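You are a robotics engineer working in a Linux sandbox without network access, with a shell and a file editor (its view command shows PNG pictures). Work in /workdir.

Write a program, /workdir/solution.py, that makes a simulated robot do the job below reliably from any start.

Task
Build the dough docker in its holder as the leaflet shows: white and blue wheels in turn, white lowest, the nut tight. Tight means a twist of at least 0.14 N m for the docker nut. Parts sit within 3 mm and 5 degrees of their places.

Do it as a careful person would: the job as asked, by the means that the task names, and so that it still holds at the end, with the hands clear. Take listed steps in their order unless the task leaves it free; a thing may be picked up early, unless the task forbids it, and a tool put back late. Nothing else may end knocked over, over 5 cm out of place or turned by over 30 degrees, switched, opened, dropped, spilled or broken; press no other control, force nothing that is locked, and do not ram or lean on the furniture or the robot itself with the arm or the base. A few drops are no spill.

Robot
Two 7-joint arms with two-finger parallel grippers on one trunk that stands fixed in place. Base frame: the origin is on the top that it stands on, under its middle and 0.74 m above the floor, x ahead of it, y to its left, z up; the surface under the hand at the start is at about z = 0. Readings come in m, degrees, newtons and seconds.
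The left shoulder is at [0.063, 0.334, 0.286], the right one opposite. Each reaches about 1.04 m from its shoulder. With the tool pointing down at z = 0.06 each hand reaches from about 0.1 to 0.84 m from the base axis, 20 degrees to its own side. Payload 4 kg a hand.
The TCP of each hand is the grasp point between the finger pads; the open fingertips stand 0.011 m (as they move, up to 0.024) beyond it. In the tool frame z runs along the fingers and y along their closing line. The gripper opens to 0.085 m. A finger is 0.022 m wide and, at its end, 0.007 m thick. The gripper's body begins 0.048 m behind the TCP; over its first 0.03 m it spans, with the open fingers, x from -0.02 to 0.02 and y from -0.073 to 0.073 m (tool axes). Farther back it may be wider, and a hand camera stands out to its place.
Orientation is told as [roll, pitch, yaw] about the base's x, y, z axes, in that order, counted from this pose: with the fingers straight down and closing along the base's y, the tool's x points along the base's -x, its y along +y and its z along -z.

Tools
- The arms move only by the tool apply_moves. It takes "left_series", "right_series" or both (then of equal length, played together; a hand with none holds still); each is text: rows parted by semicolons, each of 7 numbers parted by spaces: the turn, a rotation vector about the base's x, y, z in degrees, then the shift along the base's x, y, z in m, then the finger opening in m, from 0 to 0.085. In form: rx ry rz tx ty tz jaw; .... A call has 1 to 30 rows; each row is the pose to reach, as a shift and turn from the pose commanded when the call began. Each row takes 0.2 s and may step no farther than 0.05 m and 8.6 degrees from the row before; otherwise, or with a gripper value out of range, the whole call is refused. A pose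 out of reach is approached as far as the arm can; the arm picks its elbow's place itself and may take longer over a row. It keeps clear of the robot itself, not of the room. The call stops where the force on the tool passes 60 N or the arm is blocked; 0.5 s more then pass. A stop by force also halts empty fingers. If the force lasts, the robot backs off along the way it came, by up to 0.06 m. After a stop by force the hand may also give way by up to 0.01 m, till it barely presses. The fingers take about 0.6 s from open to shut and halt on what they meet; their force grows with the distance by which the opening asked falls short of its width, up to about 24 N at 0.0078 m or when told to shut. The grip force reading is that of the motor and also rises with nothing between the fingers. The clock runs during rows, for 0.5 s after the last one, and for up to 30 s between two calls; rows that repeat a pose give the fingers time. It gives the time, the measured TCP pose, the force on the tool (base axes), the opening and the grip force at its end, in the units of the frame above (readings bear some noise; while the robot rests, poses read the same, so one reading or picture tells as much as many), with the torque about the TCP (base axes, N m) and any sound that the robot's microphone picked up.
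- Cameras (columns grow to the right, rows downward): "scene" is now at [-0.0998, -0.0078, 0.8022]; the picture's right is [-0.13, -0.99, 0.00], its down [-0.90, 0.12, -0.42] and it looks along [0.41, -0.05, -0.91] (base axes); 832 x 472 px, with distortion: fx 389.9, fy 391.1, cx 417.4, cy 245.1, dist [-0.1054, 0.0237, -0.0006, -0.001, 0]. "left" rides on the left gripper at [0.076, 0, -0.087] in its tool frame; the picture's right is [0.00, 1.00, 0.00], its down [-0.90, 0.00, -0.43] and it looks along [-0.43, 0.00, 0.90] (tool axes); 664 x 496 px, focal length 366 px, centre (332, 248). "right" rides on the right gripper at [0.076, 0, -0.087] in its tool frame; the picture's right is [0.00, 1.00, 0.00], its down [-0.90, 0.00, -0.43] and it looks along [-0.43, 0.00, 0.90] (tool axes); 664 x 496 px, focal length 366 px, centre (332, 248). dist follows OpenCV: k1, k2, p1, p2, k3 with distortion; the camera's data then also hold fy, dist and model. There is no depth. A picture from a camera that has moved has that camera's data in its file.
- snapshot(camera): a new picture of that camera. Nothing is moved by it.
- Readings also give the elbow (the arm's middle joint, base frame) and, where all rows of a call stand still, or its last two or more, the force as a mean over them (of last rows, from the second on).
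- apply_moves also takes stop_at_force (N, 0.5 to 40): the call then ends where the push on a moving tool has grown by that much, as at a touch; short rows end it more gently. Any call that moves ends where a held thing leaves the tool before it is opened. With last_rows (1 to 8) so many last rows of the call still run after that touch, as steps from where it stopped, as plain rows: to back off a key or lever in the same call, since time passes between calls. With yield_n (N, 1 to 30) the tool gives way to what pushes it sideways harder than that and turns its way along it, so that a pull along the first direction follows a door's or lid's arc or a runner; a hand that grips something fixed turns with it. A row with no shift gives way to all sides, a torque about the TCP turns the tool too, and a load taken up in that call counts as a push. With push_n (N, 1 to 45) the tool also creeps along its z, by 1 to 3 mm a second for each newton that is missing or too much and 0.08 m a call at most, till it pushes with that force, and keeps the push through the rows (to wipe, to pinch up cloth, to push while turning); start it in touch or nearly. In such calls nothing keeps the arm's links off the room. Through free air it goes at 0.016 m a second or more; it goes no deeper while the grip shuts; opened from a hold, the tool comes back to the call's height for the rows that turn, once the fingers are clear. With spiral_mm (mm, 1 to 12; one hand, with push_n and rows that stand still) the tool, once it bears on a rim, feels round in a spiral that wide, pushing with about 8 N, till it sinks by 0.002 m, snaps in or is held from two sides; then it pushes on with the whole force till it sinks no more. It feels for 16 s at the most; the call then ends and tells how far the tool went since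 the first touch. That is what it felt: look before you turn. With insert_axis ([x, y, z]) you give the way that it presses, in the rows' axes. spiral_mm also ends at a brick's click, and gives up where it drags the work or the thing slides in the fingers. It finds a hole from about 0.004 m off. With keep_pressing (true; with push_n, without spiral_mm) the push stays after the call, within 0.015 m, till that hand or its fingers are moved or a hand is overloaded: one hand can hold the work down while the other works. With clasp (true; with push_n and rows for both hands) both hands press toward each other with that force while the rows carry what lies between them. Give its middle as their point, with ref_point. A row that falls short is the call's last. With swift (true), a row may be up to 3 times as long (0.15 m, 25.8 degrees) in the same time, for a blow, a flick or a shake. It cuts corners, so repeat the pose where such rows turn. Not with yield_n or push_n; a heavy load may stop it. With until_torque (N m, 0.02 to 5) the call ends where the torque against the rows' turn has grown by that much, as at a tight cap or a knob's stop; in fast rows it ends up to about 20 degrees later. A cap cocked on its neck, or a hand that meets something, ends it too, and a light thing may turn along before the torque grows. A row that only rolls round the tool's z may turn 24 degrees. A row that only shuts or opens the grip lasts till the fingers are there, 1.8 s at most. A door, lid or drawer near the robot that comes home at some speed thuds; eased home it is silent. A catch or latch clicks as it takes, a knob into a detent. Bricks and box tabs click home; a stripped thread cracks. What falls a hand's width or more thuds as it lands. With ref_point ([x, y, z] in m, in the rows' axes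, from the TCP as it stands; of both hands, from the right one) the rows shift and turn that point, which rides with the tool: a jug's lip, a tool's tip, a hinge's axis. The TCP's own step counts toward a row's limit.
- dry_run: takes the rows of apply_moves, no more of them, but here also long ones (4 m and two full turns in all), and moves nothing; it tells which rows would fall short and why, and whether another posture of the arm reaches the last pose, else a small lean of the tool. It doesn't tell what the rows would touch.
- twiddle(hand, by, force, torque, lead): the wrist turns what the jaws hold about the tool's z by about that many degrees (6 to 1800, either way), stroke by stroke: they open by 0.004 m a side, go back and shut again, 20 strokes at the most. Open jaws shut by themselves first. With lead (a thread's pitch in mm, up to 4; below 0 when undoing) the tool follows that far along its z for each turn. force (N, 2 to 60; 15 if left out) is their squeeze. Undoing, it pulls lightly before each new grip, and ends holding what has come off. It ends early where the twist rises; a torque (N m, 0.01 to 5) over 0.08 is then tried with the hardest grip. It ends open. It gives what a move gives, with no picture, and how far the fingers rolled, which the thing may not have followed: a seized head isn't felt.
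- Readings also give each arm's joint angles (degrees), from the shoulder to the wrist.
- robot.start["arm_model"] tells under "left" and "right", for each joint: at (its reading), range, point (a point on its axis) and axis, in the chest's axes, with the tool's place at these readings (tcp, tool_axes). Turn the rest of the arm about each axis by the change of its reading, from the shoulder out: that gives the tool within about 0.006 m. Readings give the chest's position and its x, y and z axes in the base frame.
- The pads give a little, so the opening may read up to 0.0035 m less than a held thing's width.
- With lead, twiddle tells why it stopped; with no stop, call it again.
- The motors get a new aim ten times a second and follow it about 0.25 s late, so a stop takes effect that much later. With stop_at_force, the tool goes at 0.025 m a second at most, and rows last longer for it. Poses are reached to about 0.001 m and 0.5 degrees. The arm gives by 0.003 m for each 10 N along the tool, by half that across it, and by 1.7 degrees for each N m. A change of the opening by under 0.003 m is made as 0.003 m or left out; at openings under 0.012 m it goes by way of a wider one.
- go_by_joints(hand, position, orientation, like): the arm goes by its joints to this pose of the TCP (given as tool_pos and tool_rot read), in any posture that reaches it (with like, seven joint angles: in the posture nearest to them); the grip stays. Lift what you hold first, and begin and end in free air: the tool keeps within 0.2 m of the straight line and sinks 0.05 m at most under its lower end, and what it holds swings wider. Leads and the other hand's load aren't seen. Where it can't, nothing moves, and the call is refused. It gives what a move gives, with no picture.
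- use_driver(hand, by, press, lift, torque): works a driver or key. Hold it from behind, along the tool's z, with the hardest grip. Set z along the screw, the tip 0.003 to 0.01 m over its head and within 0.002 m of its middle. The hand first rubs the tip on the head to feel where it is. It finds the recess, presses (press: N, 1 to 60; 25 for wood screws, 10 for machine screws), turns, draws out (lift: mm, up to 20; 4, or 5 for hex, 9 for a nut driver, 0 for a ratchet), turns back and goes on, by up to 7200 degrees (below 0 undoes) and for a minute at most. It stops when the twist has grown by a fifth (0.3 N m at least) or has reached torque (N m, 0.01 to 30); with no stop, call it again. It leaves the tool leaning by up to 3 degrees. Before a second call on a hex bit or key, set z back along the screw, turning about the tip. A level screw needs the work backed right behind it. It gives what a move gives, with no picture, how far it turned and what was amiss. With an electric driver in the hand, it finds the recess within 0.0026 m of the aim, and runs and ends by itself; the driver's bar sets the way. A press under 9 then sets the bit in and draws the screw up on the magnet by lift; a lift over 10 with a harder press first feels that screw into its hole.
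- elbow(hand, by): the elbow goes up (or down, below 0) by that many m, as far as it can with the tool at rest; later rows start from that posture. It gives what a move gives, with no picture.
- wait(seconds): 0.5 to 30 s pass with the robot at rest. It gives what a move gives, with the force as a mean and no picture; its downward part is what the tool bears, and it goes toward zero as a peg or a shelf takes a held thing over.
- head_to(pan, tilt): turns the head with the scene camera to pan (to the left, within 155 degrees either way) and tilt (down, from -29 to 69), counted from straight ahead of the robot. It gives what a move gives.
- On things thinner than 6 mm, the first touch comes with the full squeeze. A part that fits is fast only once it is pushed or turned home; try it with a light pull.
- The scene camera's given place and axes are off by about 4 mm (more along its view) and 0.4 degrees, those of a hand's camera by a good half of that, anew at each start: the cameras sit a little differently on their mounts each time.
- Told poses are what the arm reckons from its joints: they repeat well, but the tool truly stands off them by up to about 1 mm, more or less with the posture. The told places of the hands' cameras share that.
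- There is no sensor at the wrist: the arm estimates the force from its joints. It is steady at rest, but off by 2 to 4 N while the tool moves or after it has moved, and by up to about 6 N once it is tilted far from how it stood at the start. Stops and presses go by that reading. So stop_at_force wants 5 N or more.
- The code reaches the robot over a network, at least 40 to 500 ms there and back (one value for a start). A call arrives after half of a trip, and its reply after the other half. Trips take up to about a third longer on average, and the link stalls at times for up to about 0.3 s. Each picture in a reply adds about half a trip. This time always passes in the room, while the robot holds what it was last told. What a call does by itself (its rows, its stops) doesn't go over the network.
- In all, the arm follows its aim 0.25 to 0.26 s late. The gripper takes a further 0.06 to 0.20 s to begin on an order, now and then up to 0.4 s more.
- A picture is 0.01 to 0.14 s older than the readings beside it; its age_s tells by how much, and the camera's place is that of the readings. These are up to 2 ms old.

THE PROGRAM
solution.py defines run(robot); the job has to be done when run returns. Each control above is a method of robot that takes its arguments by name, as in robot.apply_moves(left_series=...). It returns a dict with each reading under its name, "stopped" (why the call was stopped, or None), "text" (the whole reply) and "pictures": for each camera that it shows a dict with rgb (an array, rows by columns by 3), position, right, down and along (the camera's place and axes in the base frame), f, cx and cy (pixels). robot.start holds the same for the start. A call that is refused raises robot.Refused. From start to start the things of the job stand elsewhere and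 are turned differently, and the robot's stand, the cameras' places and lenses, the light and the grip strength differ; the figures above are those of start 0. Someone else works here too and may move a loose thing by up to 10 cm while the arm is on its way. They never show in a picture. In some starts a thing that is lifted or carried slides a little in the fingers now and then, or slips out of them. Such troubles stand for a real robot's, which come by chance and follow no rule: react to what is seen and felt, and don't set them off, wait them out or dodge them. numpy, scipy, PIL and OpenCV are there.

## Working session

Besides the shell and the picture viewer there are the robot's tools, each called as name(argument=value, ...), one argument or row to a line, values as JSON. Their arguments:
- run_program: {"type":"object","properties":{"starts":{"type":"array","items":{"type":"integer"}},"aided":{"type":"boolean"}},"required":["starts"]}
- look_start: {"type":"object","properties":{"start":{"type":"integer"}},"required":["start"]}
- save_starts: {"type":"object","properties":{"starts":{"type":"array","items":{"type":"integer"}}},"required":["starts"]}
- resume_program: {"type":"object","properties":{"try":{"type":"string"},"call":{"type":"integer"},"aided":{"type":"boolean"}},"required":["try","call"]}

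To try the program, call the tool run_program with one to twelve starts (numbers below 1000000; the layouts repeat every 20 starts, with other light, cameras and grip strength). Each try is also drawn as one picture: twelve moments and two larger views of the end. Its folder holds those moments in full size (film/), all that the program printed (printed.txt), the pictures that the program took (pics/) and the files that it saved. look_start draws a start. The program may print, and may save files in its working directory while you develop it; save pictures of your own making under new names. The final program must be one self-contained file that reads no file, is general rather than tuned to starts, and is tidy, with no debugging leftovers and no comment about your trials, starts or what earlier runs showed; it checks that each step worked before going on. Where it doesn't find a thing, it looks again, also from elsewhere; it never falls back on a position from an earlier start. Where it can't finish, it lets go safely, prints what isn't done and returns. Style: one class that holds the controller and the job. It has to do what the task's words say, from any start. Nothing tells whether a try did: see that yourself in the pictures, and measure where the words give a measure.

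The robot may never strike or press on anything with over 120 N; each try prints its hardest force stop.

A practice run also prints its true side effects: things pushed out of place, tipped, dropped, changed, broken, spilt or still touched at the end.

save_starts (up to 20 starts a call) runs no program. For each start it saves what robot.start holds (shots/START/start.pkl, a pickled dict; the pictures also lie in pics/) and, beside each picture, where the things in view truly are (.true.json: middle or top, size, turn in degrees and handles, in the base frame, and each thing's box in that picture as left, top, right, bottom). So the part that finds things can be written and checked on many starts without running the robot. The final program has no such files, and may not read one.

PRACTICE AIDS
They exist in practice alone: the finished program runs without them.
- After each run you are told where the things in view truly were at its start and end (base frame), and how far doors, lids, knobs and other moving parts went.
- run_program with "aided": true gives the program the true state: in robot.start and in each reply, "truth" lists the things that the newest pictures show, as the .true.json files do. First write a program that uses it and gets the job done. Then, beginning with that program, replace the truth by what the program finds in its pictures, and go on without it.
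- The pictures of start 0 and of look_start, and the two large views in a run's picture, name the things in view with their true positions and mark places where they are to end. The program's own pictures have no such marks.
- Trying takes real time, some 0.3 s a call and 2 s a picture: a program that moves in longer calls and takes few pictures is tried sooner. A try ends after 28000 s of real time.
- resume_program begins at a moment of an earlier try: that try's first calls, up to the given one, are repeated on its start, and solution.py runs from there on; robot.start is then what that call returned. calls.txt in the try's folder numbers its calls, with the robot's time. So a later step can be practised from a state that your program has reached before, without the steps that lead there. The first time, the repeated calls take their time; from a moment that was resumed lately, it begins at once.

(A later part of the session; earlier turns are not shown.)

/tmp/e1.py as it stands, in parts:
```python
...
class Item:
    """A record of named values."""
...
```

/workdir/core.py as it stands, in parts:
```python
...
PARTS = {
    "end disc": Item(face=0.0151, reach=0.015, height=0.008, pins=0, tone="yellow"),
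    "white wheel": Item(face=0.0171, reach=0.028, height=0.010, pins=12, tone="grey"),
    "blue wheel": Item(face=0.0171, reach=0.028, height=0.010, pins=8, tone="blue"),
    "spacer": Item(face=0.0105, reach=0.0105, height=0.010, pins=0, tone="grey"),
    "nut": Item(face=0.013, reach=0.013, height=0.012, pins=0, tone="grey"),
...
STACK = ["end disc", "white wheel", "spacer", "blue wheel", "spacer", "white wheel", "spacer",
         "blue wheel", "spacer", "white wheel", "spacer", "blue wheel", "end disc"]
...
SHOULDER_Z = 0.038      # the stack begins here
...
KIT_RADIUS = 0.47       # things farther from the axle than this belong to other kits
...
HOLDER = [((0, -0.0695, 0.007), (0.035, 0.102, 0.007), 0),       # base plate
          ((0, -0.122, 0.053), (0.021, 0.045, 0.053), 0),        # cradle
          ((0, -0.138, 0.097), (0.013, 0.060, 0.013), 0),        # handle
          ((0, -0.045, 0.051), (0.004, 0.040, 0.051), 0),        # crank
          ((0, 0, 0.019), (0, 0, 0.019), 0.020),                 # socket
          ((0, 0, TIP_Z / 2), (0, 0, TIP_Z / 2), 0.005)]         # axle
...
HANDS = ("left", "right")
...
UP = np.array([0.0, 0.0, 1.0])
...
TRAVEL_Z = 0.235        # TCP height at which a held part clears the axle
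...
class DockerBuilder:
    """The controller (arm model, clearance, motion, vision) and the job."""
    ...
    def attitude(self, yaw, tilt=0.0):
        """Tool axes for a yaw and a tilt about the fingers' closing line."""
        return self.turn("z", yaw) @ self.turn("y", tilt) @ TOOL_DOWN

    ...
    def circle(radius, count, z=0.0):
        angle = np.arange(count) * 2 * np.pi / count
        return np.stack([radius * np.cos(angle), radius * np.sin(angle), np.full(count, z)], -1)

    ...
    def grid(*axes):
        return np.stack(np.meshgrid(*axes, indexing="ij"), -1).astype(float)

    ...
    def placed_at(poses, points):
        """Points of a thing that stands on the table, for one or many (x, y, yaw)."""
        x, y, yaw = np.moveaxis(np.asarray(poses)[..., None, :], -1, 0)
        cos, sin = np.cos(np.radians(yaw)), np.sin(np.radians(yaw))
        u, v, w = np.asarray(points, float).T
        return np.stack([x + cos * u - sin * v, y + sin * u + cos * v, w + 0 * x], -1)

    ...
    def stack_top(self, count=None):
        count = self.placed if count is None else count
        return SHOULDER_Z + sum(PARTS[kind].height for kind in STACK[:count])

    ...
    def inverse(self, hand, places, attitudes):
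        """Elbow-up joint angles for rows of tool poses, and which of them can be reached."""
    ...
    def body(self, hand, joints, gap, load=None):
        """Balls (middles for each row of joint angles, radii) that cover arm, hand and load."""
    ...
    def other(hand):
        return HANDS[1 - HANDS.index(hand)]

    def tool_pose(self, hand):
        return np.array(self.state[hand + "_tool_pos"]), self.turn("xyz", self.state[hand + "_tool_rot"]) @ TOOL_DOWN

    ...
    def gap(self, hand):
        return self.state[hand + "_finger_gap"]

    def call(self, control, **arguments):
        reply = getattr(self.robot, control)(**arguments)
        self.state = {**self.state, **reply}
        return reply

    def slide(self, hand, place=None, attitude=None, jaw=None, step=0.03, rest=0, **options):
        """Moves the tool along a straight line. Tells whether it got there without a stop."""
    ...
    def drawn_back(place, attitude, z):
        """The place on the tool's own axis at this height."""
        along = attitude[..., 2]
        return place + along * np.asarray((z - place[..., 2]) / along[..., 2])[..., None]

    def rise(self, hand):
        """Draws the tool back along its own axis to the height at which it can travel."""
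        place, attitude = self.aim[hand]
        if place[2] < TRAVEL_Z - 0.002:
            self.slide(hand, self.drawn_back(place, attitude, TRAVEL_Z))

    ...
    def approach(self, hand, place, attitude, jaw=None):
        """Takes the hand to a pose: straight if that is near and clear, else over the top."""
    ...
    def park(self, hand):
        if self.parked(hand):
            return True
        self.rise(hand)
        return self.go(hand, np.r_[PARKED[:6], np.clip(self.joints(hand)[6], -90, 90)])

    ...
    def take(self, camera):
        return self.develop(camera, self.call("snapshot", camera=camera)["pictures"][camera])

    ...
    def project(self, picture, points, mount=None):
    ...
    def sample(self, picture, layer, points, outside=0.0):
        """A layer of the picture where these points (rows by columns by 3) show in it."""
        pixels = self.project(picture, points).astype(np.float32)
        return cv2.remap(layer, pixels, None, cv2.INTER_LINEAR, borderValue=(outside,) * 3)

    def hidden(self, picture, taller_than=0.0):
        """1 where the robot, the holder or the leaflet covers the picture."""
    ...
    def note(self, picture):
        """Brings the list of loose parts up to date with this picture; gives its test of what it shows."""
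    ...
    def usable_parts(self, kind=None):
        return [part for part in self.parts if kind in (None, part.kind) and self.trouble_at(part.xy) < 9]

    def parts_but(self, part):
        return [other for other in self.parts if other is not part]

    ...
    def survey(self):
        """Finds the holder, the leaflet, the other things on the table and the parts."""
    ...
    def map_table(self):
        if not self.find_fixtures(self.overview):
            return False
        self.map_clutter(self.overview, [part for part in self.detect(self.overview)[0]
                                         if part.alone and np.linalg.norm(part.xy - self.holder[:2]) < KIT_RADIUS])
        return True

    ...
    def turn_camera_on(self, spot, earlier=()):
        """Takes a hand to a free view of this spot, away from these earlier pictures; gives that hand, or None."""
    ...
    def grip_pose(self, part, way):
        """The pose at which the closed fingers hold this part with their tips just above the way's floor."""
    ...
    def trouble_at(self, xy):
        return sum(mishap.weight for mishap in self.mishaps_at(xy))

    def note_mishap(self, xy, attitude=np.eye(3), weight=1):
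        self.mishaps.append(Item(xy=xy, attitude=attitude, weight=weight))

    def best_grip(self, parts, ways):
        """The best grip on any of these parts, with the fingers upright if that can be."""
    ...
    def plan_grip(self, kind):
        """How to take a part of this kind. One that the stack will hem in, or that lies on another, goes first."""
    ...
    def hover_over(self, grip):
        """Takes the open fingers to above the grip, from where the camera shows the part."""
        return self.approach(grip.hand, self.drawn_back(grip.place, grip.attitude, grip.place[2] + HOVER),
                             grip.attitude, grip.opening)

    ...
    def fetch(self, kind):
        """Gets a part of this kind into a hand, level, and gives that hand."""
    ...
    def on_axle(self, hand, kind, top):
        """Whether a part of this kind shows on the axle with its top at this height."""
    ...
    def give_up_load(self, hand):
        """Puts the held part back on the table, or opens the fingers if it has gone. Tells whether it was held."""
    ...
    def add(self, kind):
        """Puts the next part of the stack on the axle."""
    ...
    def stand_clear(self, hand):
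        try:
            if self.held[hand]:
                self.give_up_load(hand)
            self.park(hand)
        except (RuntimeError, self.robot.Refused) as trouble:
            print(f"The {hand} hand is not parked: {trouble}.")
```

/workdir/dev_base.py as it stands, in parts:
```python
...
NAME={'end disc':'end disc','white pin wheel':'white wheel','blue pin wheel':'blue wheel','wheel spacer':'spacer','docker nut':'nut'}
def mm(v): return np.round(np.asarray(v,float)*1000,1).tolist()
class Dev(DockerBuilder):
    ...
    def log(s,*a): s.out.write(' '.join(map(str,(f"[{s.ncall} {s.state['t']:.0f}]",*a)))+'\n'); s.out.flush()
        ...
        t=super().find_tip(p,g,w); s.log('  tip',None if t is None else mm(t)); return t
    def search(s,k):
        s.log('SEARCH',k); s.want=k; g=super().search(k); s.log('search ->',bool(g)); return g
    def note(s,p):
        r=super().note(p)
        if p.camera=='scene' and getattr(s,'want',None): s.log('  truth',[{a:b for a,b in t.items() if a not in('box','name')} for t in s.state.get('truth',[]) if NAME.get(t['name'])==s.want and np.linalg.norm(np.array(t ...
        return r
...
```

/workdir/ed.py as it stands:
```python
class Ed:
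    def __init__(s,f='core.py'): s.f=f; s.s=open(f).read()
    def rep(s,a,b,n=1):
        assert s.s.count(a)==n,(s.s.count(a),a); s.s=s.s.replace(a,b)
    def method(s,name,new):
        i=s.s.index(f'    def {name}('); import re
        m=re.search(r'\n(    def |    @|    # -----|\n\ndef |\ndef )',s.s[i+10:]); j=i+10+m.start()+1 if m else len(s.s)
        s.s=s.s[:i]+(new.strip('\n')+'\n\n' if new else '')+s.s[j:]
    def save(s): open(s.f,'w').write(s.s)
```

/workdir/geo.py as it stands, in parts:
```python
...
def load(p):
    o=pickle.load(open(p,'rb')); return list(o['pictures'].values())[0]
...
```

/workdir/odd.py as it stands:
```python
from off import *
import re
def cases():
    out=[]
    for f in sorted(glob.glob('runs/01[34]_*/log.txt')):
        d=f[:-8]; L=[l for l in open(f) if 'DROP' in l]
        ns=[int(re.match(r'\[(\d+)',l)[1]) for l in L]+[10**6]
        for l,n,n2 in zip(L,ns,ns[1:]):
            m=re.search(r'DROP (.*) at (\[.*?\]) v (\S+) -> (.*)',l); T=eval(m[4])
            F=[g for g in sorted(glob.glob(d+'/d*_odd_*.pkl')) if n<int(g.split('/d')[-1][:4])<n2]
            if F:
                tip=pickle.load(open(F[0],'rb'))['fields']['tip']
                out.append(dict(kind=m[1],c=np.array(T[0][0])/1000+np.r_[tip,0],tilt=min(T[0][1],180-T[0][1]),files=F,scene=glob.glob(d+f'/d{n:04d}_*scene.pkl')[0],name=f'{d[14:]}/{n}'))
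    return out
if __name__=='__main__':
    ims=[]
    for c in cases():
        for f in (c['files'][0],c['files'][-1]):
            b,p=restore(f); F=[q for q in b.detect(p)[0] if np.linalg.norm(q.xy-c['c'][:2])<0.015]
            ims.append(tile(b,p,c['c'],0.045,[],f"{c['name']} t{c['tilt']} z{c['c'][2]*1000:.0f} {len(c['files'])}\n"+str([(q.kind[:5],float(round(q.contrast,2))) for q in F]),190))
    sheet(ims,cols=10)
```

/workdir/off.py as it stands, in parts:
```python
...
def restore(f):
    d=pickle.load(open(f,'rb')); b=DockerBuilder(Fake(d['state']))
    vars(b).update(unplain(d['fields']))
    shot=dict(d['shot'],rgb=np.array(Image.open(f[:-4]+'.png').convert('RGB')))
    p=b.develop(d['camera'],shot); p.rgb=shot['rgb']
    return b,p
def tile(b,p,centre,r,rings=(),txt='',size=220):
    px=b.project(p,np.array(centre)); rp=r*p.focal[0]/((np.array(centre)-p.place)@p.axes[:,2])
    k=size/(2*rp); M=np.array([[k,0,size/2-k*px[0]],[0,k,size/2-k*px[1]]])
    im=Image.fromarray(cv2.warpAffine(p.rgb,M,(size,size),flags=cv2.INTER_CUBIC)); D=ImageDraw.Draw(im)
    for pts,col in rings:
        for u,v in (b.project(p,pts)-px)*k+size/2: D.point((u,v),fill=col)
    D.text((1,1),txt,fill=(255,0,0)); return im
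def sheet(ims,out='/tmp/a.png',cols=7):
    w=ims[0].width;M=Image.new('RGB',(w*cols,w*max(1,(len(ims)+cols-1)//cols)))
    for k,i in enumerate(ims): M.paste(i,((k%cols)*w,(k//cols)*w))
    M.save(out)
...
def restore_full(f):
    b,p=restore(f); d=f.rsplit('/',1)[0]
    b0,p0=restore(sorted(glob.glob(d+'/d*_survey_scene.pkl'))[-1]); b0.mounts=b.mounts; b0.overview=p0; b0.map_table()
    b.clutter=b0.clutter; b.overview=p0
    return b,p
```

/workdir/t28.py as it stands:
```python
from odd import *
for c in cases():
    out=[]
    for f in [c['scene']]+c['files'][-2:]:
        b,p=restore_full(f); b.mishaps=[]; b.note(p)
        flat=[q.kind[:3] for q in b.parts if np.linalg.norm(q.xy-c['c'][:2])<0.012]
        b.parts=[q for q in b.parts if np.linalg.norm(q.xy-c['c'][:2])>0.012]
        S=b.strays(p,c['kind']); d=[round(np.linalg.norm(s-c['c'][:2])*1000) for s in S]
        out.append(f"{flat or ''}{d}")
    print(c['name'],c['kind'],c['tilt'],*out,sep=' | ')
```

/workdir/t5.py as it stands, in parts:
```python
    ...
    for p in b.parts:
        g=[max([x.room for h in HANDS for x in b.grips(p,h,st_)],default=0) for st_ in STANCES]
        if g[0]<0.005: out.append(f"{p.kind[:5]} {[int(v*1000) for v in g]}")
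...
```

View /tmp/a.png

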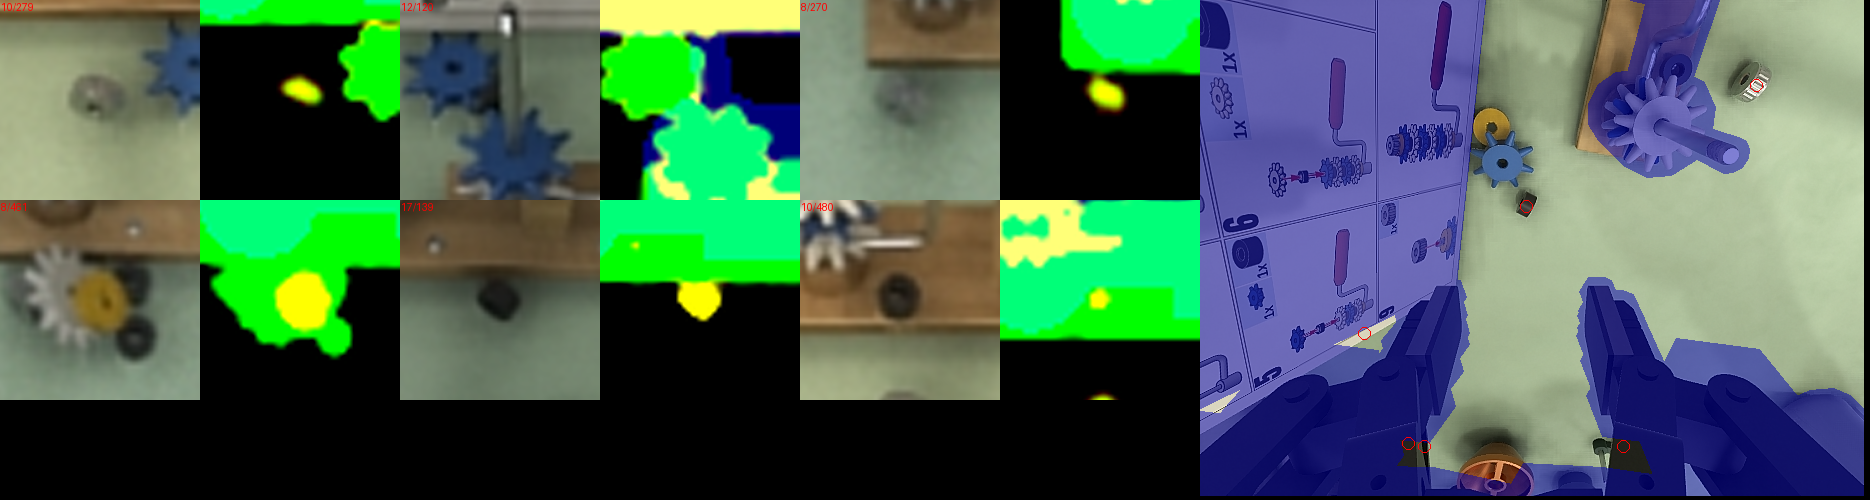

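```bash
cd /workdir && cat > e.py <<'EOF'
from ed import Ed
e=Ed()
e.method('strays','''
    def strays(self, picture, kind):
        """Places where the picture shows a patch of this kind's colour that is no known part, nearest first."""
        shape, cell, eye = PARTS[kind], 0.002, picture.place
        plane = self.grid(*[np.arange(-0.6, 0.6, cell)] * 2, [0.015])[:, :, 0] + (*self.holder[:2], 0)
        patch = ((self.sample(picture, picture.tones[shape.tone], plane) > 0.5)
                 & (self.sample(picture, self.hidden(picture, taller_than=0.02), plane, 1) < 0.5)
                 & (np.linalg.norm(plane - eye, axis=-1) < 1.45 * eye[2]))
        for part in self.usable_parts():
            if shape.tone in ("grey", PARTS[part.kind].tone):
                patch &= np.linalg.norm(plane[..., :2] - part.xy, axis=-1) > PARTS[part.kind].reach + 0.006
        labels, count = ndimage.label(ndimage.binary_opening(ndimage.binary_fill_holes(patch), np.ones((3, 3))))
        patches = [plane[labels == label, :2] for label in range(1, count + 1)]
        middles = [points.mean(0) for points in patches
                   if 0.7 * shape.face * shape.height < len(points) * cell ** 2 < 8 * shape.reach ** 2]
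        return sorted((xy for xy in middles if self.ours(xy, radius=0) and self.trouble_at(xy) < 15),
                      key=lambda xy: np.linalg.norm(xy - eye[:2]))
''')
e.method('ours','''
    def ours(self, xy, alone=True, radius=KIT_RADIUS):
        """Whether a thing here may be of the kit, and not one of the other things that stood on the table.

        Far from the axle it has to lie alone, and within radius or where the table was seen bare.
        """
        distance = np.linalg.norm(xy - self.holder[:2])
        row, column = np.round((xy - self.clutter.origin[:2]) / self.clutter.cell).astype(int)
        patch = np.s_[max(row - 1, 0):max(row + 2, 0), max(column - 1, 0):max(column + 2, 0)]
        if self.clutter.taken[patch].size < 9 or self.clutter.taken[patch].any():
            return False
        return distance < KIT_RADIUS - 0.1 or alone and (distance < radius or not self.clutter.unseen[patch].any())
''')
e.rep("[new] if self.ours(new) else []","[new] if self.ours(new.xy, new.alone) else []")
e.rep("spots = np.array([spot for spot in spots[free & (spots[:, 0] > -0.05)] if self.ours(Item(xy=spot[:2], alone=True))])","spots = np.array([spot for spot in spots[free & (spots[:, 0] > -0.05)] if self.ours(spot[:2])])")
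e.save()
EOF
python e.py; sed -i 's/b.grips(p,h,st_)/b.grips(p,h,b.flat_ways(p,h,st_))/' t5.py; python t28.py | cut -c1-150; python t5.py | cut -c1-150
```

```text
10/138 | blue wheel | 0 | ['blu'][2] | ['blu'][2] | ['blu'][1]
17/139 | spacer | 90 | ['spa'][439, 2] | ['spa'][2] | ['spa'][3]
10/279 | nut | 90 | [388, 5] | ['nut'][2] | ['nut'][4]
10/480 | spacer | 0 | [57, 3] | [1, 65, 300, 300] | [2, 63]
10/513 | blue wheel | 17 | ['blu'][2] | ['blu'][2] | ['blu'][2]
10/545 | spacer | 90 | ['spa'][567, 195, 154, 1] | ['spa'][2, 202] | [1, 202, 222]
12/120 | spacer | 90 | [] | [214] | [9]
12/164 | white wheel | 10 | ['whi'][9] | ['whi'][2] | ['whi'][4, 176]
12/268 | end disc | 16 | [4] | ['end'][1] | [1]
12/335 | blue wheel | 4 | ['blu'][5] | ['blu'][4] | ['blu'][5]
12/717 | white wheel | 12 | ['whi'][7, 91] | [2, 93] | ['whi'][94, 4, 190]
12/750 | white wheel | 15 | ['whi'][3, 131] | ['whi'][6, 133] | [134, 5, 135]
17/211 | end disc | 90 | [] | [2] | [1]
17/231 | blue wheel | 33 | [] | [3] | [3]
17/293 | blue wheel | 28 | [] | [1, 48] | [23]
17/430 | white wheel | 29 | [523] | [7, 94] | [4, 86]
17/478 | spacer | 0 | [531] | [61, 47] | [57, 47, 71]
17/529 | spacer | 32 | [484] | [3, 39, 146] | [40, 3, 228]
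5/269 | spacer | 0 | [] | [1] | [4, 272]
5/335 | end disc | 90 | [] | [1] | [8]
5/437 | nut | 0 | [] | [3] | [5]
5/637 | blue wheel | 90 | [15] | [3] | [6]
8/270 | nut | 90 | [] | ['nut'][2] | []
8/437 | white wheel | 42 | [3] | [3] | ['whi'][5]
8/461 | end disc | 40 | [2] | [1] | [1]
8/564 | blue wheel | 26 | ['whi'][1] | ['blu'][6] | ['blu'][6]
0 14 14 [] [1, 1] ['white [3, 15, 36, 43, 44]', 'space [4, 32, 56, 53, 56]'] 12s
1 14 14 [] [1, 1] ['space [2, 12, 35, 40, 47]'] 15s
2 13 14 [] [1, 1] ['space [0, 9, 13, 5, 15]'] 12s
3 14 14 [] [1, 1] ['space [0, 13, 11, 2, 15]', 'end d [0, 44, 41, 46, 50]'] 13s
4 13 14 [] [1, 1] ['space [4, 10, 15, 0, 17]'] 14s
5 13 14 [] [1, 1] ['end d [4, 14, 38, 39, 42]', 'space [0, 52, 57, 47, 57]'] 12s
6 14 14 [] [1, 1] ['space [0, 4, 23, 17, 28]', 'end d [0, 8, 25, 30, 33]'] 11s
7 14 14 [] [1, 1] ['space [0, 41, 39, 34, 38]', 'space [0, 6, 5, 0, 9]', 'end d [0, 23, 30, 43, 46]'] 12s
8 13 14 [] [1, 1] ['space [0, 49, 56, 54, 57]', 'space [0, 10, 12, 0, 18]'] 12s
9 14 14 [] [1, 1] ['blue  [0, 6, 24, 51, 53]'] 13s
10 12 14 [] [1, 1] ['space [0, 55, 57, 51, 55]', 'end d [2, 9, 14, 5, 16]'] 13s
11 14 14 [] [1, 1] ['space [0, 0, 56, 49, 56]', 'space [2, 17, 14, 7, 19]', 'end d [0, 18, 38, 38, 37]'] 12s
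12 12 14 [] [1, 1] [] 13s
13 14 14 [] [1, 1] ['space [0, 8, 7, 0, 10]'] 12s
14 14 14 [] [1, 1] ['blue  [0, 0, 44, 49, 49]', 'space [0, 30, 49, 42, 53]'] 12s
15 13 13 [('nut', [0.27, 0.51])] [1, 1] ['space [4, 14, 35, 39, 45]', 'white [0, 16, 43, 26, 44]', 'white [0, 0, 55, 54, 56]'] 10s
16 14 14 [('white wheel', [0.21, -0.44])] [1, 1] [] 14s
17 14 14 [] [1, 1] [] 14s
18 14 14 [] [1, 1] ['blue  [0, 8, 27, 31, 38]', 'blue  [4, 31, 49, 42, 54]', 'end d [0, 17, 33, 28, 40]'] 12s
19 14 14 [] [1, 1] ['end d [0, 0, 22, 23, 27]'] 12s
```

```bash
cd /workdir && cat > e.py <<'EOF'
from ed import Ed
e=Ed()
e.rep("        self.placed = 0  ","        self.astray = []        # kinds of the parts that were let go of, but not on the axle\n        self.placed = 0  ")
e.rep('''        shape, cell, eye = PARTS[kind], 0.002, picture.place
''','''        if kind not in self.astray:
            return []
        shape, cell, eye = PARTS[kind], 0.002, picture.place
''')
e.rep('''        load, self.held[hand] = self.held[hand], None
''','''        load, self.held[hand] = self.held[hand], None
        self.astray.append(load.kind)
''')
e.rep('''                self.placed += 1
''','''                self.placed += 1
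                self.astray.remove(kind)
''')
e.save()
EOF
python e.py; cat > q.py <<'EOF'
from off import *
M=Image.new('RGB',(1664,944))
for k,d in enumerate(['015_start35','012_start16','015_start30','015_start34']):
    f=sorted(glob.glob(f'runs/{d}/d*_survey_scene.pkl'))[-1]
    b,p=restore(f); b.overview=p; b.map_table(); b.note(p); b.astray=list(PARTS); b.mishaps=[]
    im=Image.fromarray(p.rgb); D=ImageDraw.Draw(im)
    for q in b.parts:
        u,v=b.project(p,np.r_[q.xy,0.01]); D.text((u+8,v),q.kind[:2],fill=(255,0,0))
    for kind in PARTS:
        for s in b.strays(p,kind):
            u,v=b.project(p,np.r_[s,0.015]); D.ellipse((u-9,v-9,u+9,v+9),outline=(255,0,255))
    for u,v in b.project(p,b.circle(0.37,200)+(*b.holder[:2],0)): D.point((u,v),fill=(255,255,0))
    M.paste(im,(832*(k%2),472*(k//2)))
M.save('/tmp/a.png')
EOF
python q.py
```

```text
(no output)
```

View /tmp/a.png

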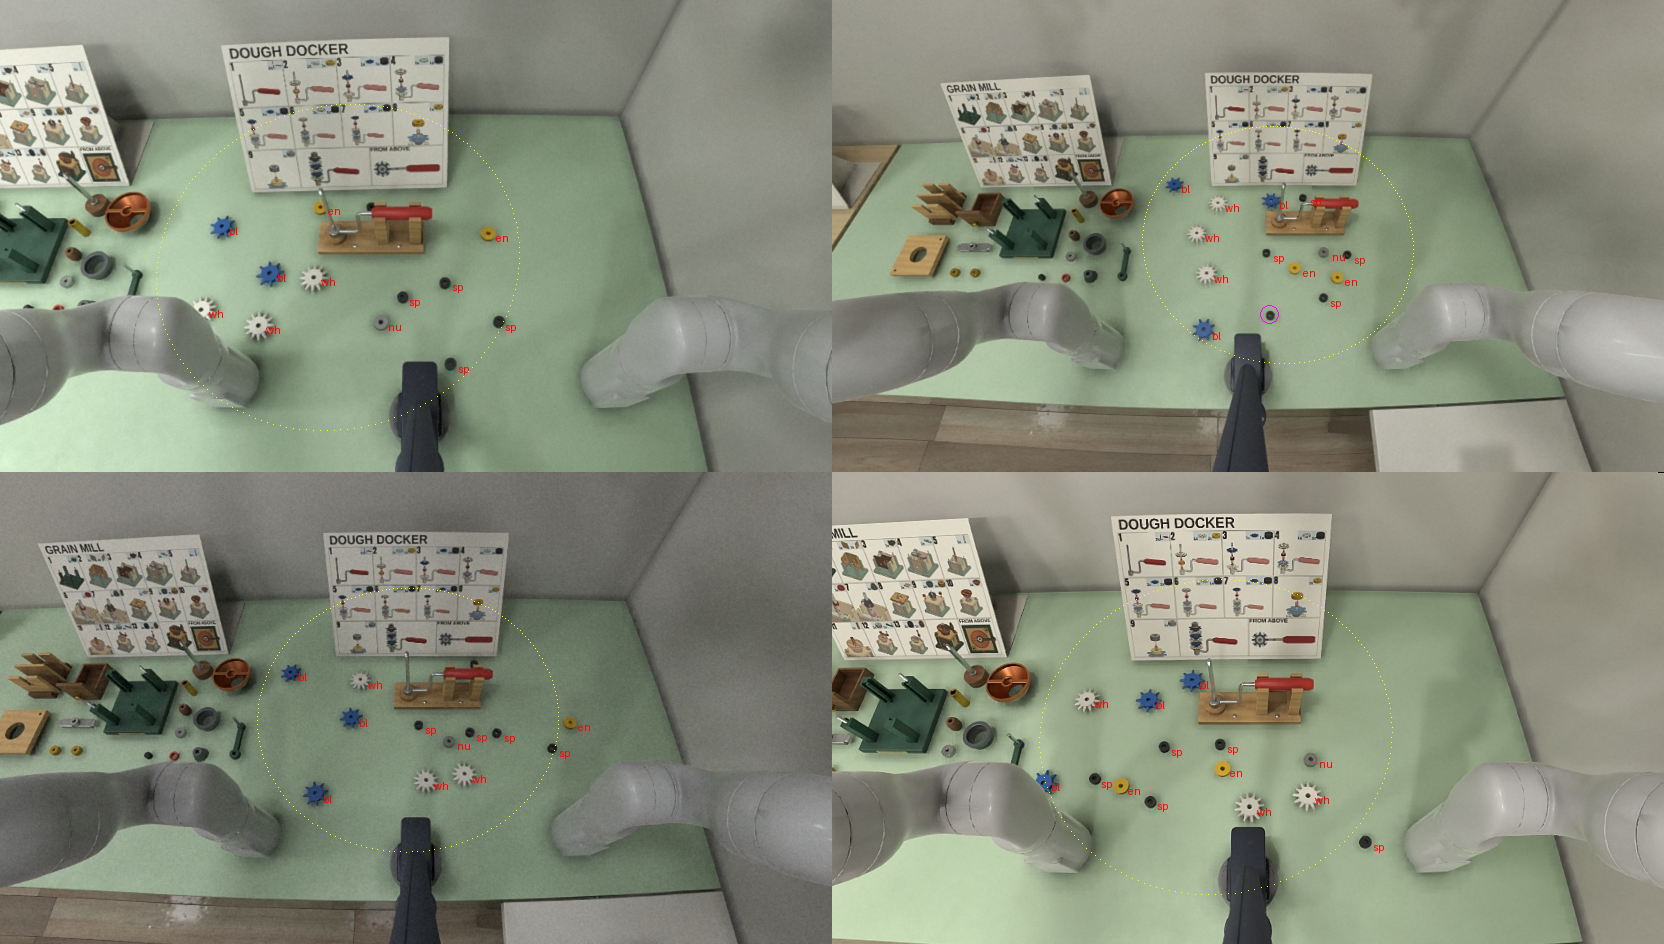

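```bash
cd /workdir && cat > e.py <<'EOF'
from ed import Ed
e=Ed()
e.rep('''        if kind not in self.astray:
            return []
''','')
e.method('search','''
    def search(self, kind, count=1):
        """Looks for so many parts of this kind: with the scene camera, then with the hands, first where it was blind."""
        def found():
            return len(self.usable_parts(kind)) >= count and self.plan_grip(kind)

        for hand in HANDS:
            self.park(hand)
        picture = self.take("scene")
        shows = self.note(picture)
        spots = self.grid(*[np.arange(-0.6, 0.6, 0.02)] * 2, [0.01]).reshape(-1, 3) + (*self.holder[:2], 0)
        free = self.distance(spots + np.array([0, 0.05, 0.12])[:, None, None] * UP).min(0) > 0.01
        spots = np.array([spot for spot in spots[free & (spots[:, 0] > -0.05)] if self.ours(spot[:2])])
        promise = np.array([0.01 if shows(spot[:2]) else 1 for spot in spots])
        promise *= (0.2 / (0.1 + np.linalg.norm(spots[:, :2] - self.holder[:2], axis=1))) ** 3
        for xy in self.strays(picture, kind):
            promise += 20 * (np.linalg.norm(spots[:, :2] - xy, axis=1) < 0.045)
        near = cdist(spots, spots) < 0.05
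        for _ in range(30):
            if found() or not promise.any():
                break
            best = np.argmax(near @ promise)
            promise[near[best]] = 0
            hand = self.turn_camera_on(spots[best])
            if hand:
                picture = self.take(hand)
                shows = self.note(picture)
                promise[[shows(spot[:2]) for spot in spots]] = 0
                for xy in self.strays(picture, kind)[:3]:
                    for _ in range(3):
                        if found() or not self.rescue(kind, xy):
                            break
        return self.plan_grip(kind)
''')
e.rep("from scipy.spatial.transform","from scipy.spatial.distance import cdist\nfrom scipy.spatial.transform")
e.rep('''                for xy in self.strays(picture, kind)[:3]:
                    for _ in range(3):
                        if found() or not self.rescue(kind, xy):
                            break
''','''                for xy in self.strays(picture, kind)[:3]:
                    if not found():
                        self.rescue(kind, xy)
''')
e.method('rescue','''
    def rescue(self, kind, xy):
        """Takes a fallen part that stands on its rim or leans on something, and lays it flat on the table."""
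        while kind in self.astray and self.trouble_at(xy) < 15:
            grip = self.aim_at_stray(kind, xy)
            if grip is None:
                return
            hand, part = grip.hand, grip.part
            self.slide(hand, grip.place, step=0.003, stop_at_force=7)
            across, _, along = part.axis @ grip.attitude
            middle = np.r_[part.xy, part.top - PARTS[kind].height / 2]
            if (np.linalg.norm(self.aim[hand][0] - grip.place) < 0.006
                    and self.pinch(hand, kind, middle, -np.degrees(np.arctan(across / along)))):
                self.give_up_load(hand)
                return
            self.rise(hand)
            xy = part.xy
            self.note_mishap(xy, grip.attitude, weight=4)

    def aim_at_stray(self, kind, xy):
        """Looks at a part that lies anyhow from several sides and takes a hand over it; gives the grip, or None."""
        pictures = []
        for _ in range(3):
            hand = self.turn_camera_on(np.r_[xy, 0.015], pictures)
            pictures += [self.take(hand)] if hand else []
        for _ in range(2):
            middle, axis, fit = self.fit_pose(pictures, kind, xy) if pictures else (None, None, 0)
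            grip = fit > 0.22 and self.best_grip(
                [Item(kind=kind, xy=middle[:2], top=middle[2] + PARTS[kind].height / 2, axis=axis)], self.stray_ways)
            if not grip or not self.hover_over(grip):
                self.note_mishap(xy, weight=8)
                return None
            pictures.append(self.take(grip.hand))
        return grip
''')
e.rep('''        return [other for other in self.parts if other is not part]
''','''        """The loose parts without this one, or what was taken for it."""
        return [other for other in self.parts if other is not part and np.linalg.norm(other.xy - part.xy) > 0.008]
''')
e.rep('''                    and self.pinch(hand, kind, middle, -np.degrees(np.arctan(across / along)))):
''','''                    and self.pinch(hand, kind, middle, -np.degrees(np.arctan(across / along)))):
                self.parts = self.parts_but(part)
''')
e.rep('''        while kind in self.astray and self.trouble_at(xy) < 15:
            grip = self.aim_at_stray(kind, xy)
''','''        for _ in range(3 if kind in self.astray else 0):
            grip = self.aim_at_stray(kind, xy)
''')
e.save()
EOF
python e.py; cat > xres.py <<'EOF'
import os
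def start_no():
    import re
    return int(re.search(r'start(\d+)',os.getcwd()).group(1))
class Res(Dev):
    def fit_pose(s,P,k,xy):
        m,a,f=super().fit_pose(P,k,xy); s.log('  pose',k,len(P),mm(xy),'->',mm(m),a.round(2).tolist(),round(f,2),'truth',[(t['name'][:5],mm(t['centre']),t['tilt']) for t in s.near(m[:2],0.03)]); return m,a,f
    def aim_at_stray(s,k,xy):
        g=super().aim_at_stray(k,xy); s.log('STRAY',k,mm(xy),g and (g.hand,g.tilt,mm(g.place),round(g.room*1000))); return g
    def pinch(s,h,k,m,t):
        ok=super().pinch(h,k,m,t)
        if not ok or abs(t)>9: s.log('  pinch',ok,round(t),s.gap(h))
        return ok
    def search(s,k,count=1):
        s.log('SEARCH',k,count); s.want=k; n=s.n; g=DockerBuilder.search(s,k,count); s.log('search ->',bool(g),'views',s.n-n); return g
    def measure_twist(s,h):
        t=super().measure_twist(h); s.log('TWIST',t); return t
    def drop(b,hand,rng):
        kind=b.held[hand].kind
        for _ in range(5):
            ang=rng.uniform(0,2*np.pi); u=np.array([np.cos(ang),np.sin(ang),0])
            r=rng.choice([0.015,0.025,0.04,0.04,0.05,0.06]); a=rng.uniform(0,2*np.pi) if r!=0.04 else np.pi
            p=np.r_[b.tip+r*np.array([np.cos(a),np.sin(a)]),TRAVEL_Z]
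            v=rng.choice([0.0,0.0,0.015]); at=b.attitude(180+rng.uniform(-30,30),rng.choice([0,0,4,8]))
            if b.approach(hand,p-2*v*u,at): break
        w=2*PARTS[kind].reach+0.012
        rows='; '.join('0 0 0 %.4f %.4f 0 %.4f'%(*(u[:2]*v*k),w) for k in range(1,5))
        b.jaw[hand]=w; b.call('apply_moves',**{hand+'_series':rows}); b.aim[hand]=(b.tool_pose(hand)[0],at)
        b.log('DROP',kind,mm(p[:2]-b.tip),v)
def run(robot):
    b=Res(robot); t=time.time(); s=start_no(); rng=np.random.default_rng(s); done=0
    try:
        b.survey()
        n=int(rng.choice([2,4,6,8]))
        for kind in STACK[:n]: b.add(kind)
        for i in range(24):
            kind=str(rng.choice(STACK[n:]+['nut','nut','end disc']))
            hand=b.fetch(kind); b.drop(hand,rng); b.give_up_load(hand)
            if b.on_axle(hand,kind,b.stack_top()+PARTS[kind].height): b.log('FELL ON AXLE'); break
            want=(STACK[n:]+['nut']).count(kind)
            b.search(kind,want)
            if len(b.usable_parts(kind))<want: b.log('MISSING',kind); print('missing',kind); break
            done+=1
            if time.time()-t>2100: break
    except Exception: print(traceback.format_exc()[-300:]); b.log(traceback.format_exc())
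    for h in HANDS: b.stand_clear(h)
    b.who='end'; b.call('snapshot',camera='scene'); b.log('END',[(t['name'][:5],mm(t['centre']),t['tilt']) for t in b.state['truth'] if t['name'] in NAME and np.linalg.norm(t['centre'][:2]-b.tip)>0.004 and (t['centre'][2]>0.007 or 2<t['tilt']<178)])
    print('drops',done,'real',round(time.time()-t))
EOF
python - <<'EOF'
s=open('/workdir/dev_base.py').read()
s=s.replace("""    def search(s,k):
        s.log('SEARCH',k); s.want=k; g=super().search(k);""","""    def search(s,k,count=1):
        s.log('SEARCH',k,count); s.want=k; g=super().search(k,count);""")
s=s.replace("[{a:b for a,b in t.items() if a not in('box','name')} for t in","[(mm(t['centre']),t['tilt']) for t in")
open('/workdir/dev_base.py','w').write(s)
EOF
cat core.py dev_base.py xres.py > solution.py; python -m pyflakes core.py 2>&1 | head; cat > t29.py <<'EOF'
from odd import *
for c in cases()[1:]:
    P=[restore(f) for f in c['files']]; b,_=restore_full(c['files'][-1]); ps=[p for _,p in P][-3:]; b.mishaps=[]
    m,a,fit=b.fit_pose(ps,c['kind'],c['c'][:2]); t=time.time()
    g=b.best_grip([Item(kind=c['kind'],xy=m[:2],top=m[2]+PARTS[c['kind']].height/2,axis=a)],b.stray_ways)
    print(c['name'],c['kind'],c['tilt'],mm(c['c']-np.r_[b.tip,0]),g and (g.tilt,mm(g.place-m),round(g.room*1000),round(-np.degrees(np.arctan((a@g.attitude)[0]/(a@g.attitude)[2])))),f'{time.time()-t:.1f}s')
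EOF
python t29.py
```

```text
python3.13: No module named pyflakes
17/139 spacer 90 [-52.4, -71.3, 10.0] (-8, [-7.1, 2.6, 17.2], 4, 79) 0.2s
10/279 nut 90 [-86.9, -39.2, 13.0] (0, [-6.6, 2.4, 12.0], 6, -79) 0.4s
10/480 spacer 0 [-24.9, -36.2, 19.0] None 1.1s
10/513 blue wheel 17 [92.1, 54.8, 9.0] (0, [-3.5, 2.0, 11.3], 6, -11) 0.2s
10/545 spacer 90 [66.1, 89.8, 10.0] (0, [-6.6, 2.4, 15.4], 7, 89) 0.3s
12/120 spacer 90 [74.2, 8.5, 10.0] None 0.1s
12/164 white wheel 10 [-97.8, -52.5, 8.0] (0, [0.0, 0.0, 13.1], 12, 10) 0.1s
12/268 end disc 16 [-201.8, 85.5, 8.0] (0, [3.9, 0.7, 17.1], 6, 16) 0.2s
12/335 blue wheel 4 [-79.8, -13.5, 6.0] (25, [-4.3, 7.5, 22.7], 4, 24) 0.6s
12/717 white wheel 12 [-108.8, -69.5, 8.0] (0, [-6.1, -3.5, 12.8], 3, -12) 0.8s
12/750 white wheel 15 [-64.8, -18.5, 9.0] (0, [0.0, 0.0, 11.6], 6, 11) 0.0s
17/211 end disc 90 [58.0, 16.1, 14.0] None 0.2s
17/231 blue wheel 33 [58.0, -25.9, 16.0] None 0.3s
17/293 blue wheel 28 [44.0, -72.9, 15.0] (16, [2.0, 0.0, 20.4], 3, -14) 0.4s
17/430 white wheel 29 [43.0, -134.9, 15.0] (8, [0.7, 0.0, 17.9], 3, -22) 0.4s
17/478 spacer 0 [1.0, -63.9, 19.0] None 1.1s
17/529 spacer 32 [44.0, -6.9, 18.0] None 0.3s
5/269 spacer 0 [22.5, -54.4, 19.0] None 1.1s
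5/335 end disc 90 [23.5, -66.4, 28.0] None 0.2s
5/437 nut 0 [30.5, -44.4, 20.0] None 1.1s
5/637 blue wheel 90 [166.5, 360.6, 27.0] (0, [0.0, 0.0, -5.8], 54, -89) 0.0s
8/270 nut 90 [-59.6, 16.9, 13.0] (-16, [-2.7, -1.6, 23.4], 3, 59) 0.3s
8/437 white wheel 42 [-62.6, -4.1, 20.0] None 0.3s
8/461 end disc 40 [-65.6, -21.1, 18.0] None 0.3s
8/564 blue wheel 26 [-45.6, 12.9, 27.0] (-16, [0.1, -0.0, 13.2], 10, -42) 0.3s
```

```bash
cd /workdir && cat > e.py <<'EOF'
from ed import Ed
e=Ed()
e.rep('''            shapes.append(((0, 0, self.stack_top() / 2), (0, 0, self.stack_top() / 2), 0.029))
''','''            half = (self.stack_top() - SHOULDER_Z) / 2
            shapes.append(((0, 0, SHOULDER_Z + half), (0, 0, half), 0.029))
''')
e.rep('''        opening = 2 * PARTS[part.kind].reach + 0.012
        others''','''        opening = 2 * PARTS[part.kind].reach + ways[0].play
        others''')
e.rep("ways.append(Item(yaw=yaw, tilt=tilt, offset=offset, floor=0.0, steady=steady,","ways.append(Item(yaw=yaw, tilt=tilt, offset=offset, floor=0.0, play=0.012, steady=steady,")
e.rep("floor=floor, steady=False,","floor=floor, play=0.007, steady=False,")
e.save()
EOF
python e.py; python t29.py | grep -E "None|10/480|17/478|5/269|5/335|5/437|17/2|17/529|8/4"; python - <<'EOF'
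from off import *
f=sorted(glob.glob('runs/015_start27/d*search_right.pkl'))[0]
b,p=restore(f)
ims=[]
for f in sorted(glob.glob('runs/015_start27/d*search_right.pkl'))[:9:2]:
    b,p=restore(f); R=[]
    for m,h,r in HOLDER:
        cs=b.grid((-1,1),(-1,1),(-1,1)).reshape(-1,3)*h+m
        for i in range(8):
            for j in range(i):
                if (np.abs(cs[i]-cs[j])>1e-9).sum()==1: R.append((b.placed_at(b.holder,np.linspace(cs[i],cs[j],80)),(0,255,0)))
    ims.append(tile(b,p,np.r_[b.holder[:2]+(0,-0.06),0.04],0.11,R,'',370))
sheet(ims,cols=5)
EOF
```

```text
10/480 spacer 0 [-24.9, -36.2, 19.0] None 1.0s
12/120 spacer 90 [74.2, 8.5, 10.0] None 0.1s
17/211 end disc 90 [58.0, 16.1, 14.0] None 0.2s
17/231 blue wheel 33 [58.0, -25.9, 16.0] None 0.3s
17/293 blue wheel 28 [44.0, -72.9, 15.0] (16, [2.0, 0.0, 20.4], 3, -14) 0.4s
17/478 spacer 0 [1.0, -63.9, 19.0] None 1.1s
17/529 spacer 32 [44.0, -6.9, 18.0] None 0.3s
5/269 spacer 0 [22.5, -54.4, 19.0] None 1.1s
5/335 end disc 90 [23.5, -66.4, 28.0] None 0.2s
5/437 nut 0 [30.5, -44.4, 20.0] None 1.1s
8/437 white wheel 42 [-62.6, -4.1, 20.0] None 0.3s
8/461 end disc 40 [-65.6, -21.1, 18.0] (-8, [-1.8, -5.1, 24.2], 2, 32) 0.3s
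```

View /tmp/a.png

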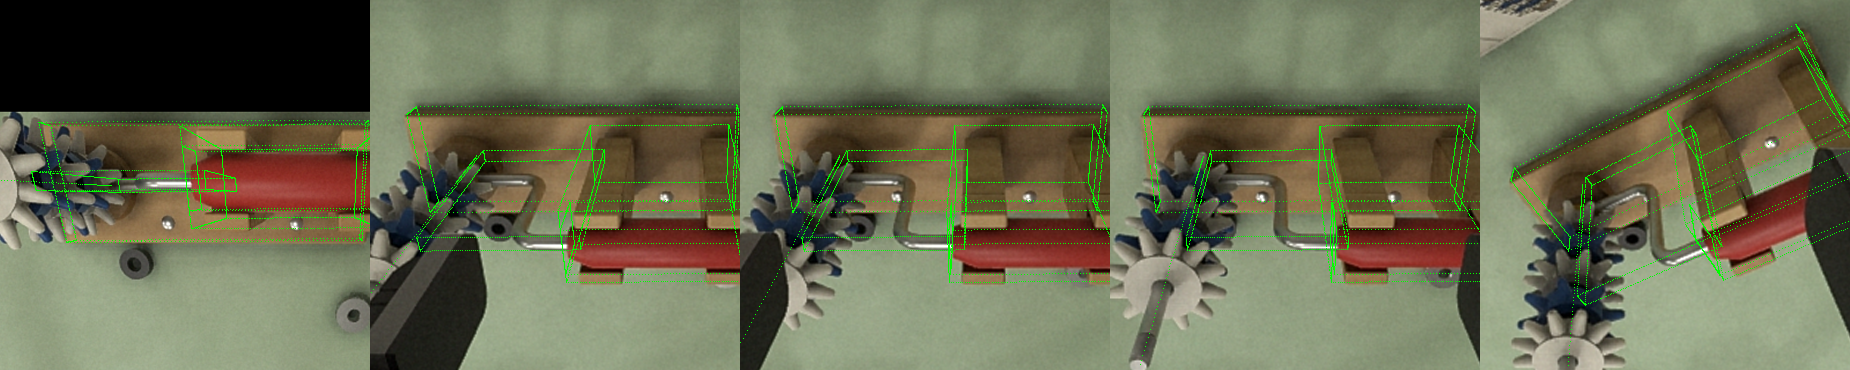

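```bash
cd /workdir && cat > t30.py <<'EOF'
from odd import *
from multiprocessing import Pool
f=sys.argv[1]
b,p=restore_full(f); b.parts=[]; b.placed=int(sys.argv[2]); b.mishaps=[]
def one(a):
    kind,x,y=a; xy=b.holder[:2]+(x,y); S=PARTS[kind]
    if np.hypot(x,y)<0.02+S.reach-0.0005: return '#'
    g=b.best_grip([Item(kind=kind,xy=xy,top=0.014+S.height,axis=UP)],b.stray_ways)
    return '.' if not g else str(abs(g.tilt)//10)
xs=[0.033,0.025,0.015,0,-0.015,-0.025,-0.033]; ys=np.r_[0.03,np.arange(0.02,-0.08,-0.012)]
with Pool(2) as P:
    R={k:np.array(P.map(one,[(k,x,y) for x in xs for y in ys])).reshape(len(xs),-1) for k in ('spacer','nut','end disc')}
for i,x in enumerate(xs): print(f'{x*1000:5.0f}','   '.join(''.join(R[k][i]) for k in R))
EOF
python t30.py $(ls runs/015_start30/d*on_axle*pkl | tail -1) 10; echo; python t30.py runs/015_start27/d0224_search_right.pkl 4
```

```text
   33 222.221100   222.221110   22##221110
   25 22###.....   2####.....   2####.....
   15 2####.....   2#####....   ######....
    0 .#####....   ######....   ######....
  -15 2####.....   2#####....   ######....
  -25 23###.....   2####.....   2####.....
  -33 2222222202   2222222202   22##322212

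   33 1111111101   1111111100   11##111110
   25 11###.....   1####.....   1####.....
   15 1####.....   1#####....   ######....
    0 1#####....   ######....   ######....
  -15 1####.....   1#####....   ######....
  -25 11###....1   1####....2   1####.....
  -33 1111111100   1111111100   11##211110
```

```bash
cd /workdir && cat > q.py <<'EOF'
from off import *
b,p=restore_full('runs/015_start27/d0224_search_right.pkl'); b.parts=[]; b.placed=8; b.mishaps=[]
part=Item(kind='spacer',xy=b.holder[:2]+(-0.024,-0.045),top=0.024,axis=UP)
for hand in HANDS:
  for yaw in (0,180,160,200):
    for tilt,off in ((25,0),(25,.005),(35,0),(35,0.005),(45,0),(45,.005)):
        s=1 if yaw==0 else -1
        for sg in (1,-1):
            way=Item(yaw=yaw,tilt=sg*tilt,offset=sg*off,floor=0.0152); pl,at=b.grip_pose(part,way)
            if at[0,2]<0: continue
            J,ok=b.inverse(hand,np.array([b.drawn_back(pl,at,z) for z in (pl[2],0.12,TRAVEL_Z)]),at)
            m,r=b.body(hand,J,0.028); d=b.distance(m)-r; i=d[0].argmin()
            print(hand,yaw,sg*tilt,off,ok*1,mm(d.min(1)),i,mm(m[0,i]-np.r_[b.holder[:2],0]))
  break
EOF
python q.py
```

```text
left 0 -25 0 [1 1 1] [-7.7, 23.4, 62.2] 26 [-34.6, -7.0, 69.6]
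left 0 -25 0.005 [1 1 1] [-3.3, 27.4, 62.2] 26 [-39.1, -7.0, 69.6]
left 0 -35 0 [1 1 1] [-3.8, 39.9, 55.5] 20 [-21.8, -24.5, 36.3]
left 0 -35 0.005 [1 1 1] [-1.1, 43.7, 52.5] 20 [-25.9, -24.5, 36.3]
left 0 -45 0 [1 1 1] [-2.9, 46.3, -23.5] 20 [-23.6, -24.5, 36.8]
left 0 -45 0.005 [1 1 1] [-0.4, 43.7, -25.7] 20 [-27.1, -24.5, 36.8]
left 180 25 0 [1 1 1] [-7.7, 23.4, 62.2] 12 [-34.6, -7.0, 69.6]
left 180 25 0.005 [1 1 1] [-3.3, 27.4, 62.2] 12 [-39.1, -7.0, 69.6]
left 180 35 0 [1 1 1] [-3.8, 39.9, 55.5] 6 [-21.8, -24.5, 36.3]
left 180 35 0.005 [1 1 1] [-1.1, 43.7, 52.5] 6 [-25.9, -24.5, 36.3]
left 180 45 0 [1 1 1] [-2.9, 46.3, -23.5] 6 [-23.6, -24.5, 36.8]
left 180 45 0.005 [1 1 1] [-0.4, 43.7, -25.7] 6 [-27.1, -24.5, 36.8]
left 160 25 0 [1 1 1] [-14.0, 12.7, 69.1] 12 [-20.9, -5.7, 69.6]
left 160 25 0.005 [1 1 1] [-14.0, 16.4, 69.3] 12 [-25.2, -4.1, 69.6]
left 160 35 0 [0 1 1] [-14.0, 27.5, 43.1] 12 [-27.4, -3.3, 67.8]
left 160 35 0.005 [0 1 1] [-11.7, 30.9, 39.2] 12 [-31.2, -1.9, 67.8]
left 160 45 0 [1 0 1] [-9.1, 21.6, -53.9] 12 [-33.8, -1.0, 64.4]
left 160 45 0.005 [1 0 1] [-5.8, 18.1, -55.4] 12 [-37.2, 0.2, 64.4]
left 200 25 0 [1 1 1] [-13.1, 18.8, 56.9] 29 [-20.9, -84.3, 69.6]
left 200 25 0.005 [1 1 1] [-8.8, 22.5, 56.8] 29 [-25.2, -85.9, 69.6]
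left 200 35 0 [1 1 1] [-6.6, 31.8, 40.3] 29 [-27.4, -86.7, 67.8]
left 200 35 0.005 [1 1 1] [-2.8, 29.7, 38.2] 29 [-31.2, -88.1, 67.8]
left 200 45 0 [1 1 1] [-0.1, -3.4, 9.2] 29 [-33.8, -89.0, 64.4]
left 200 45 0.005 [1 1 1] [3.2, -3.5, 6.6] 20 [-25.2, -67.3, 31.2]
```

```bash
cd /workdir && cat core.py dev_base.py xres.py > solution.py; python -c "import solution"; rm -f log.txt
```

```text
(no output)
```

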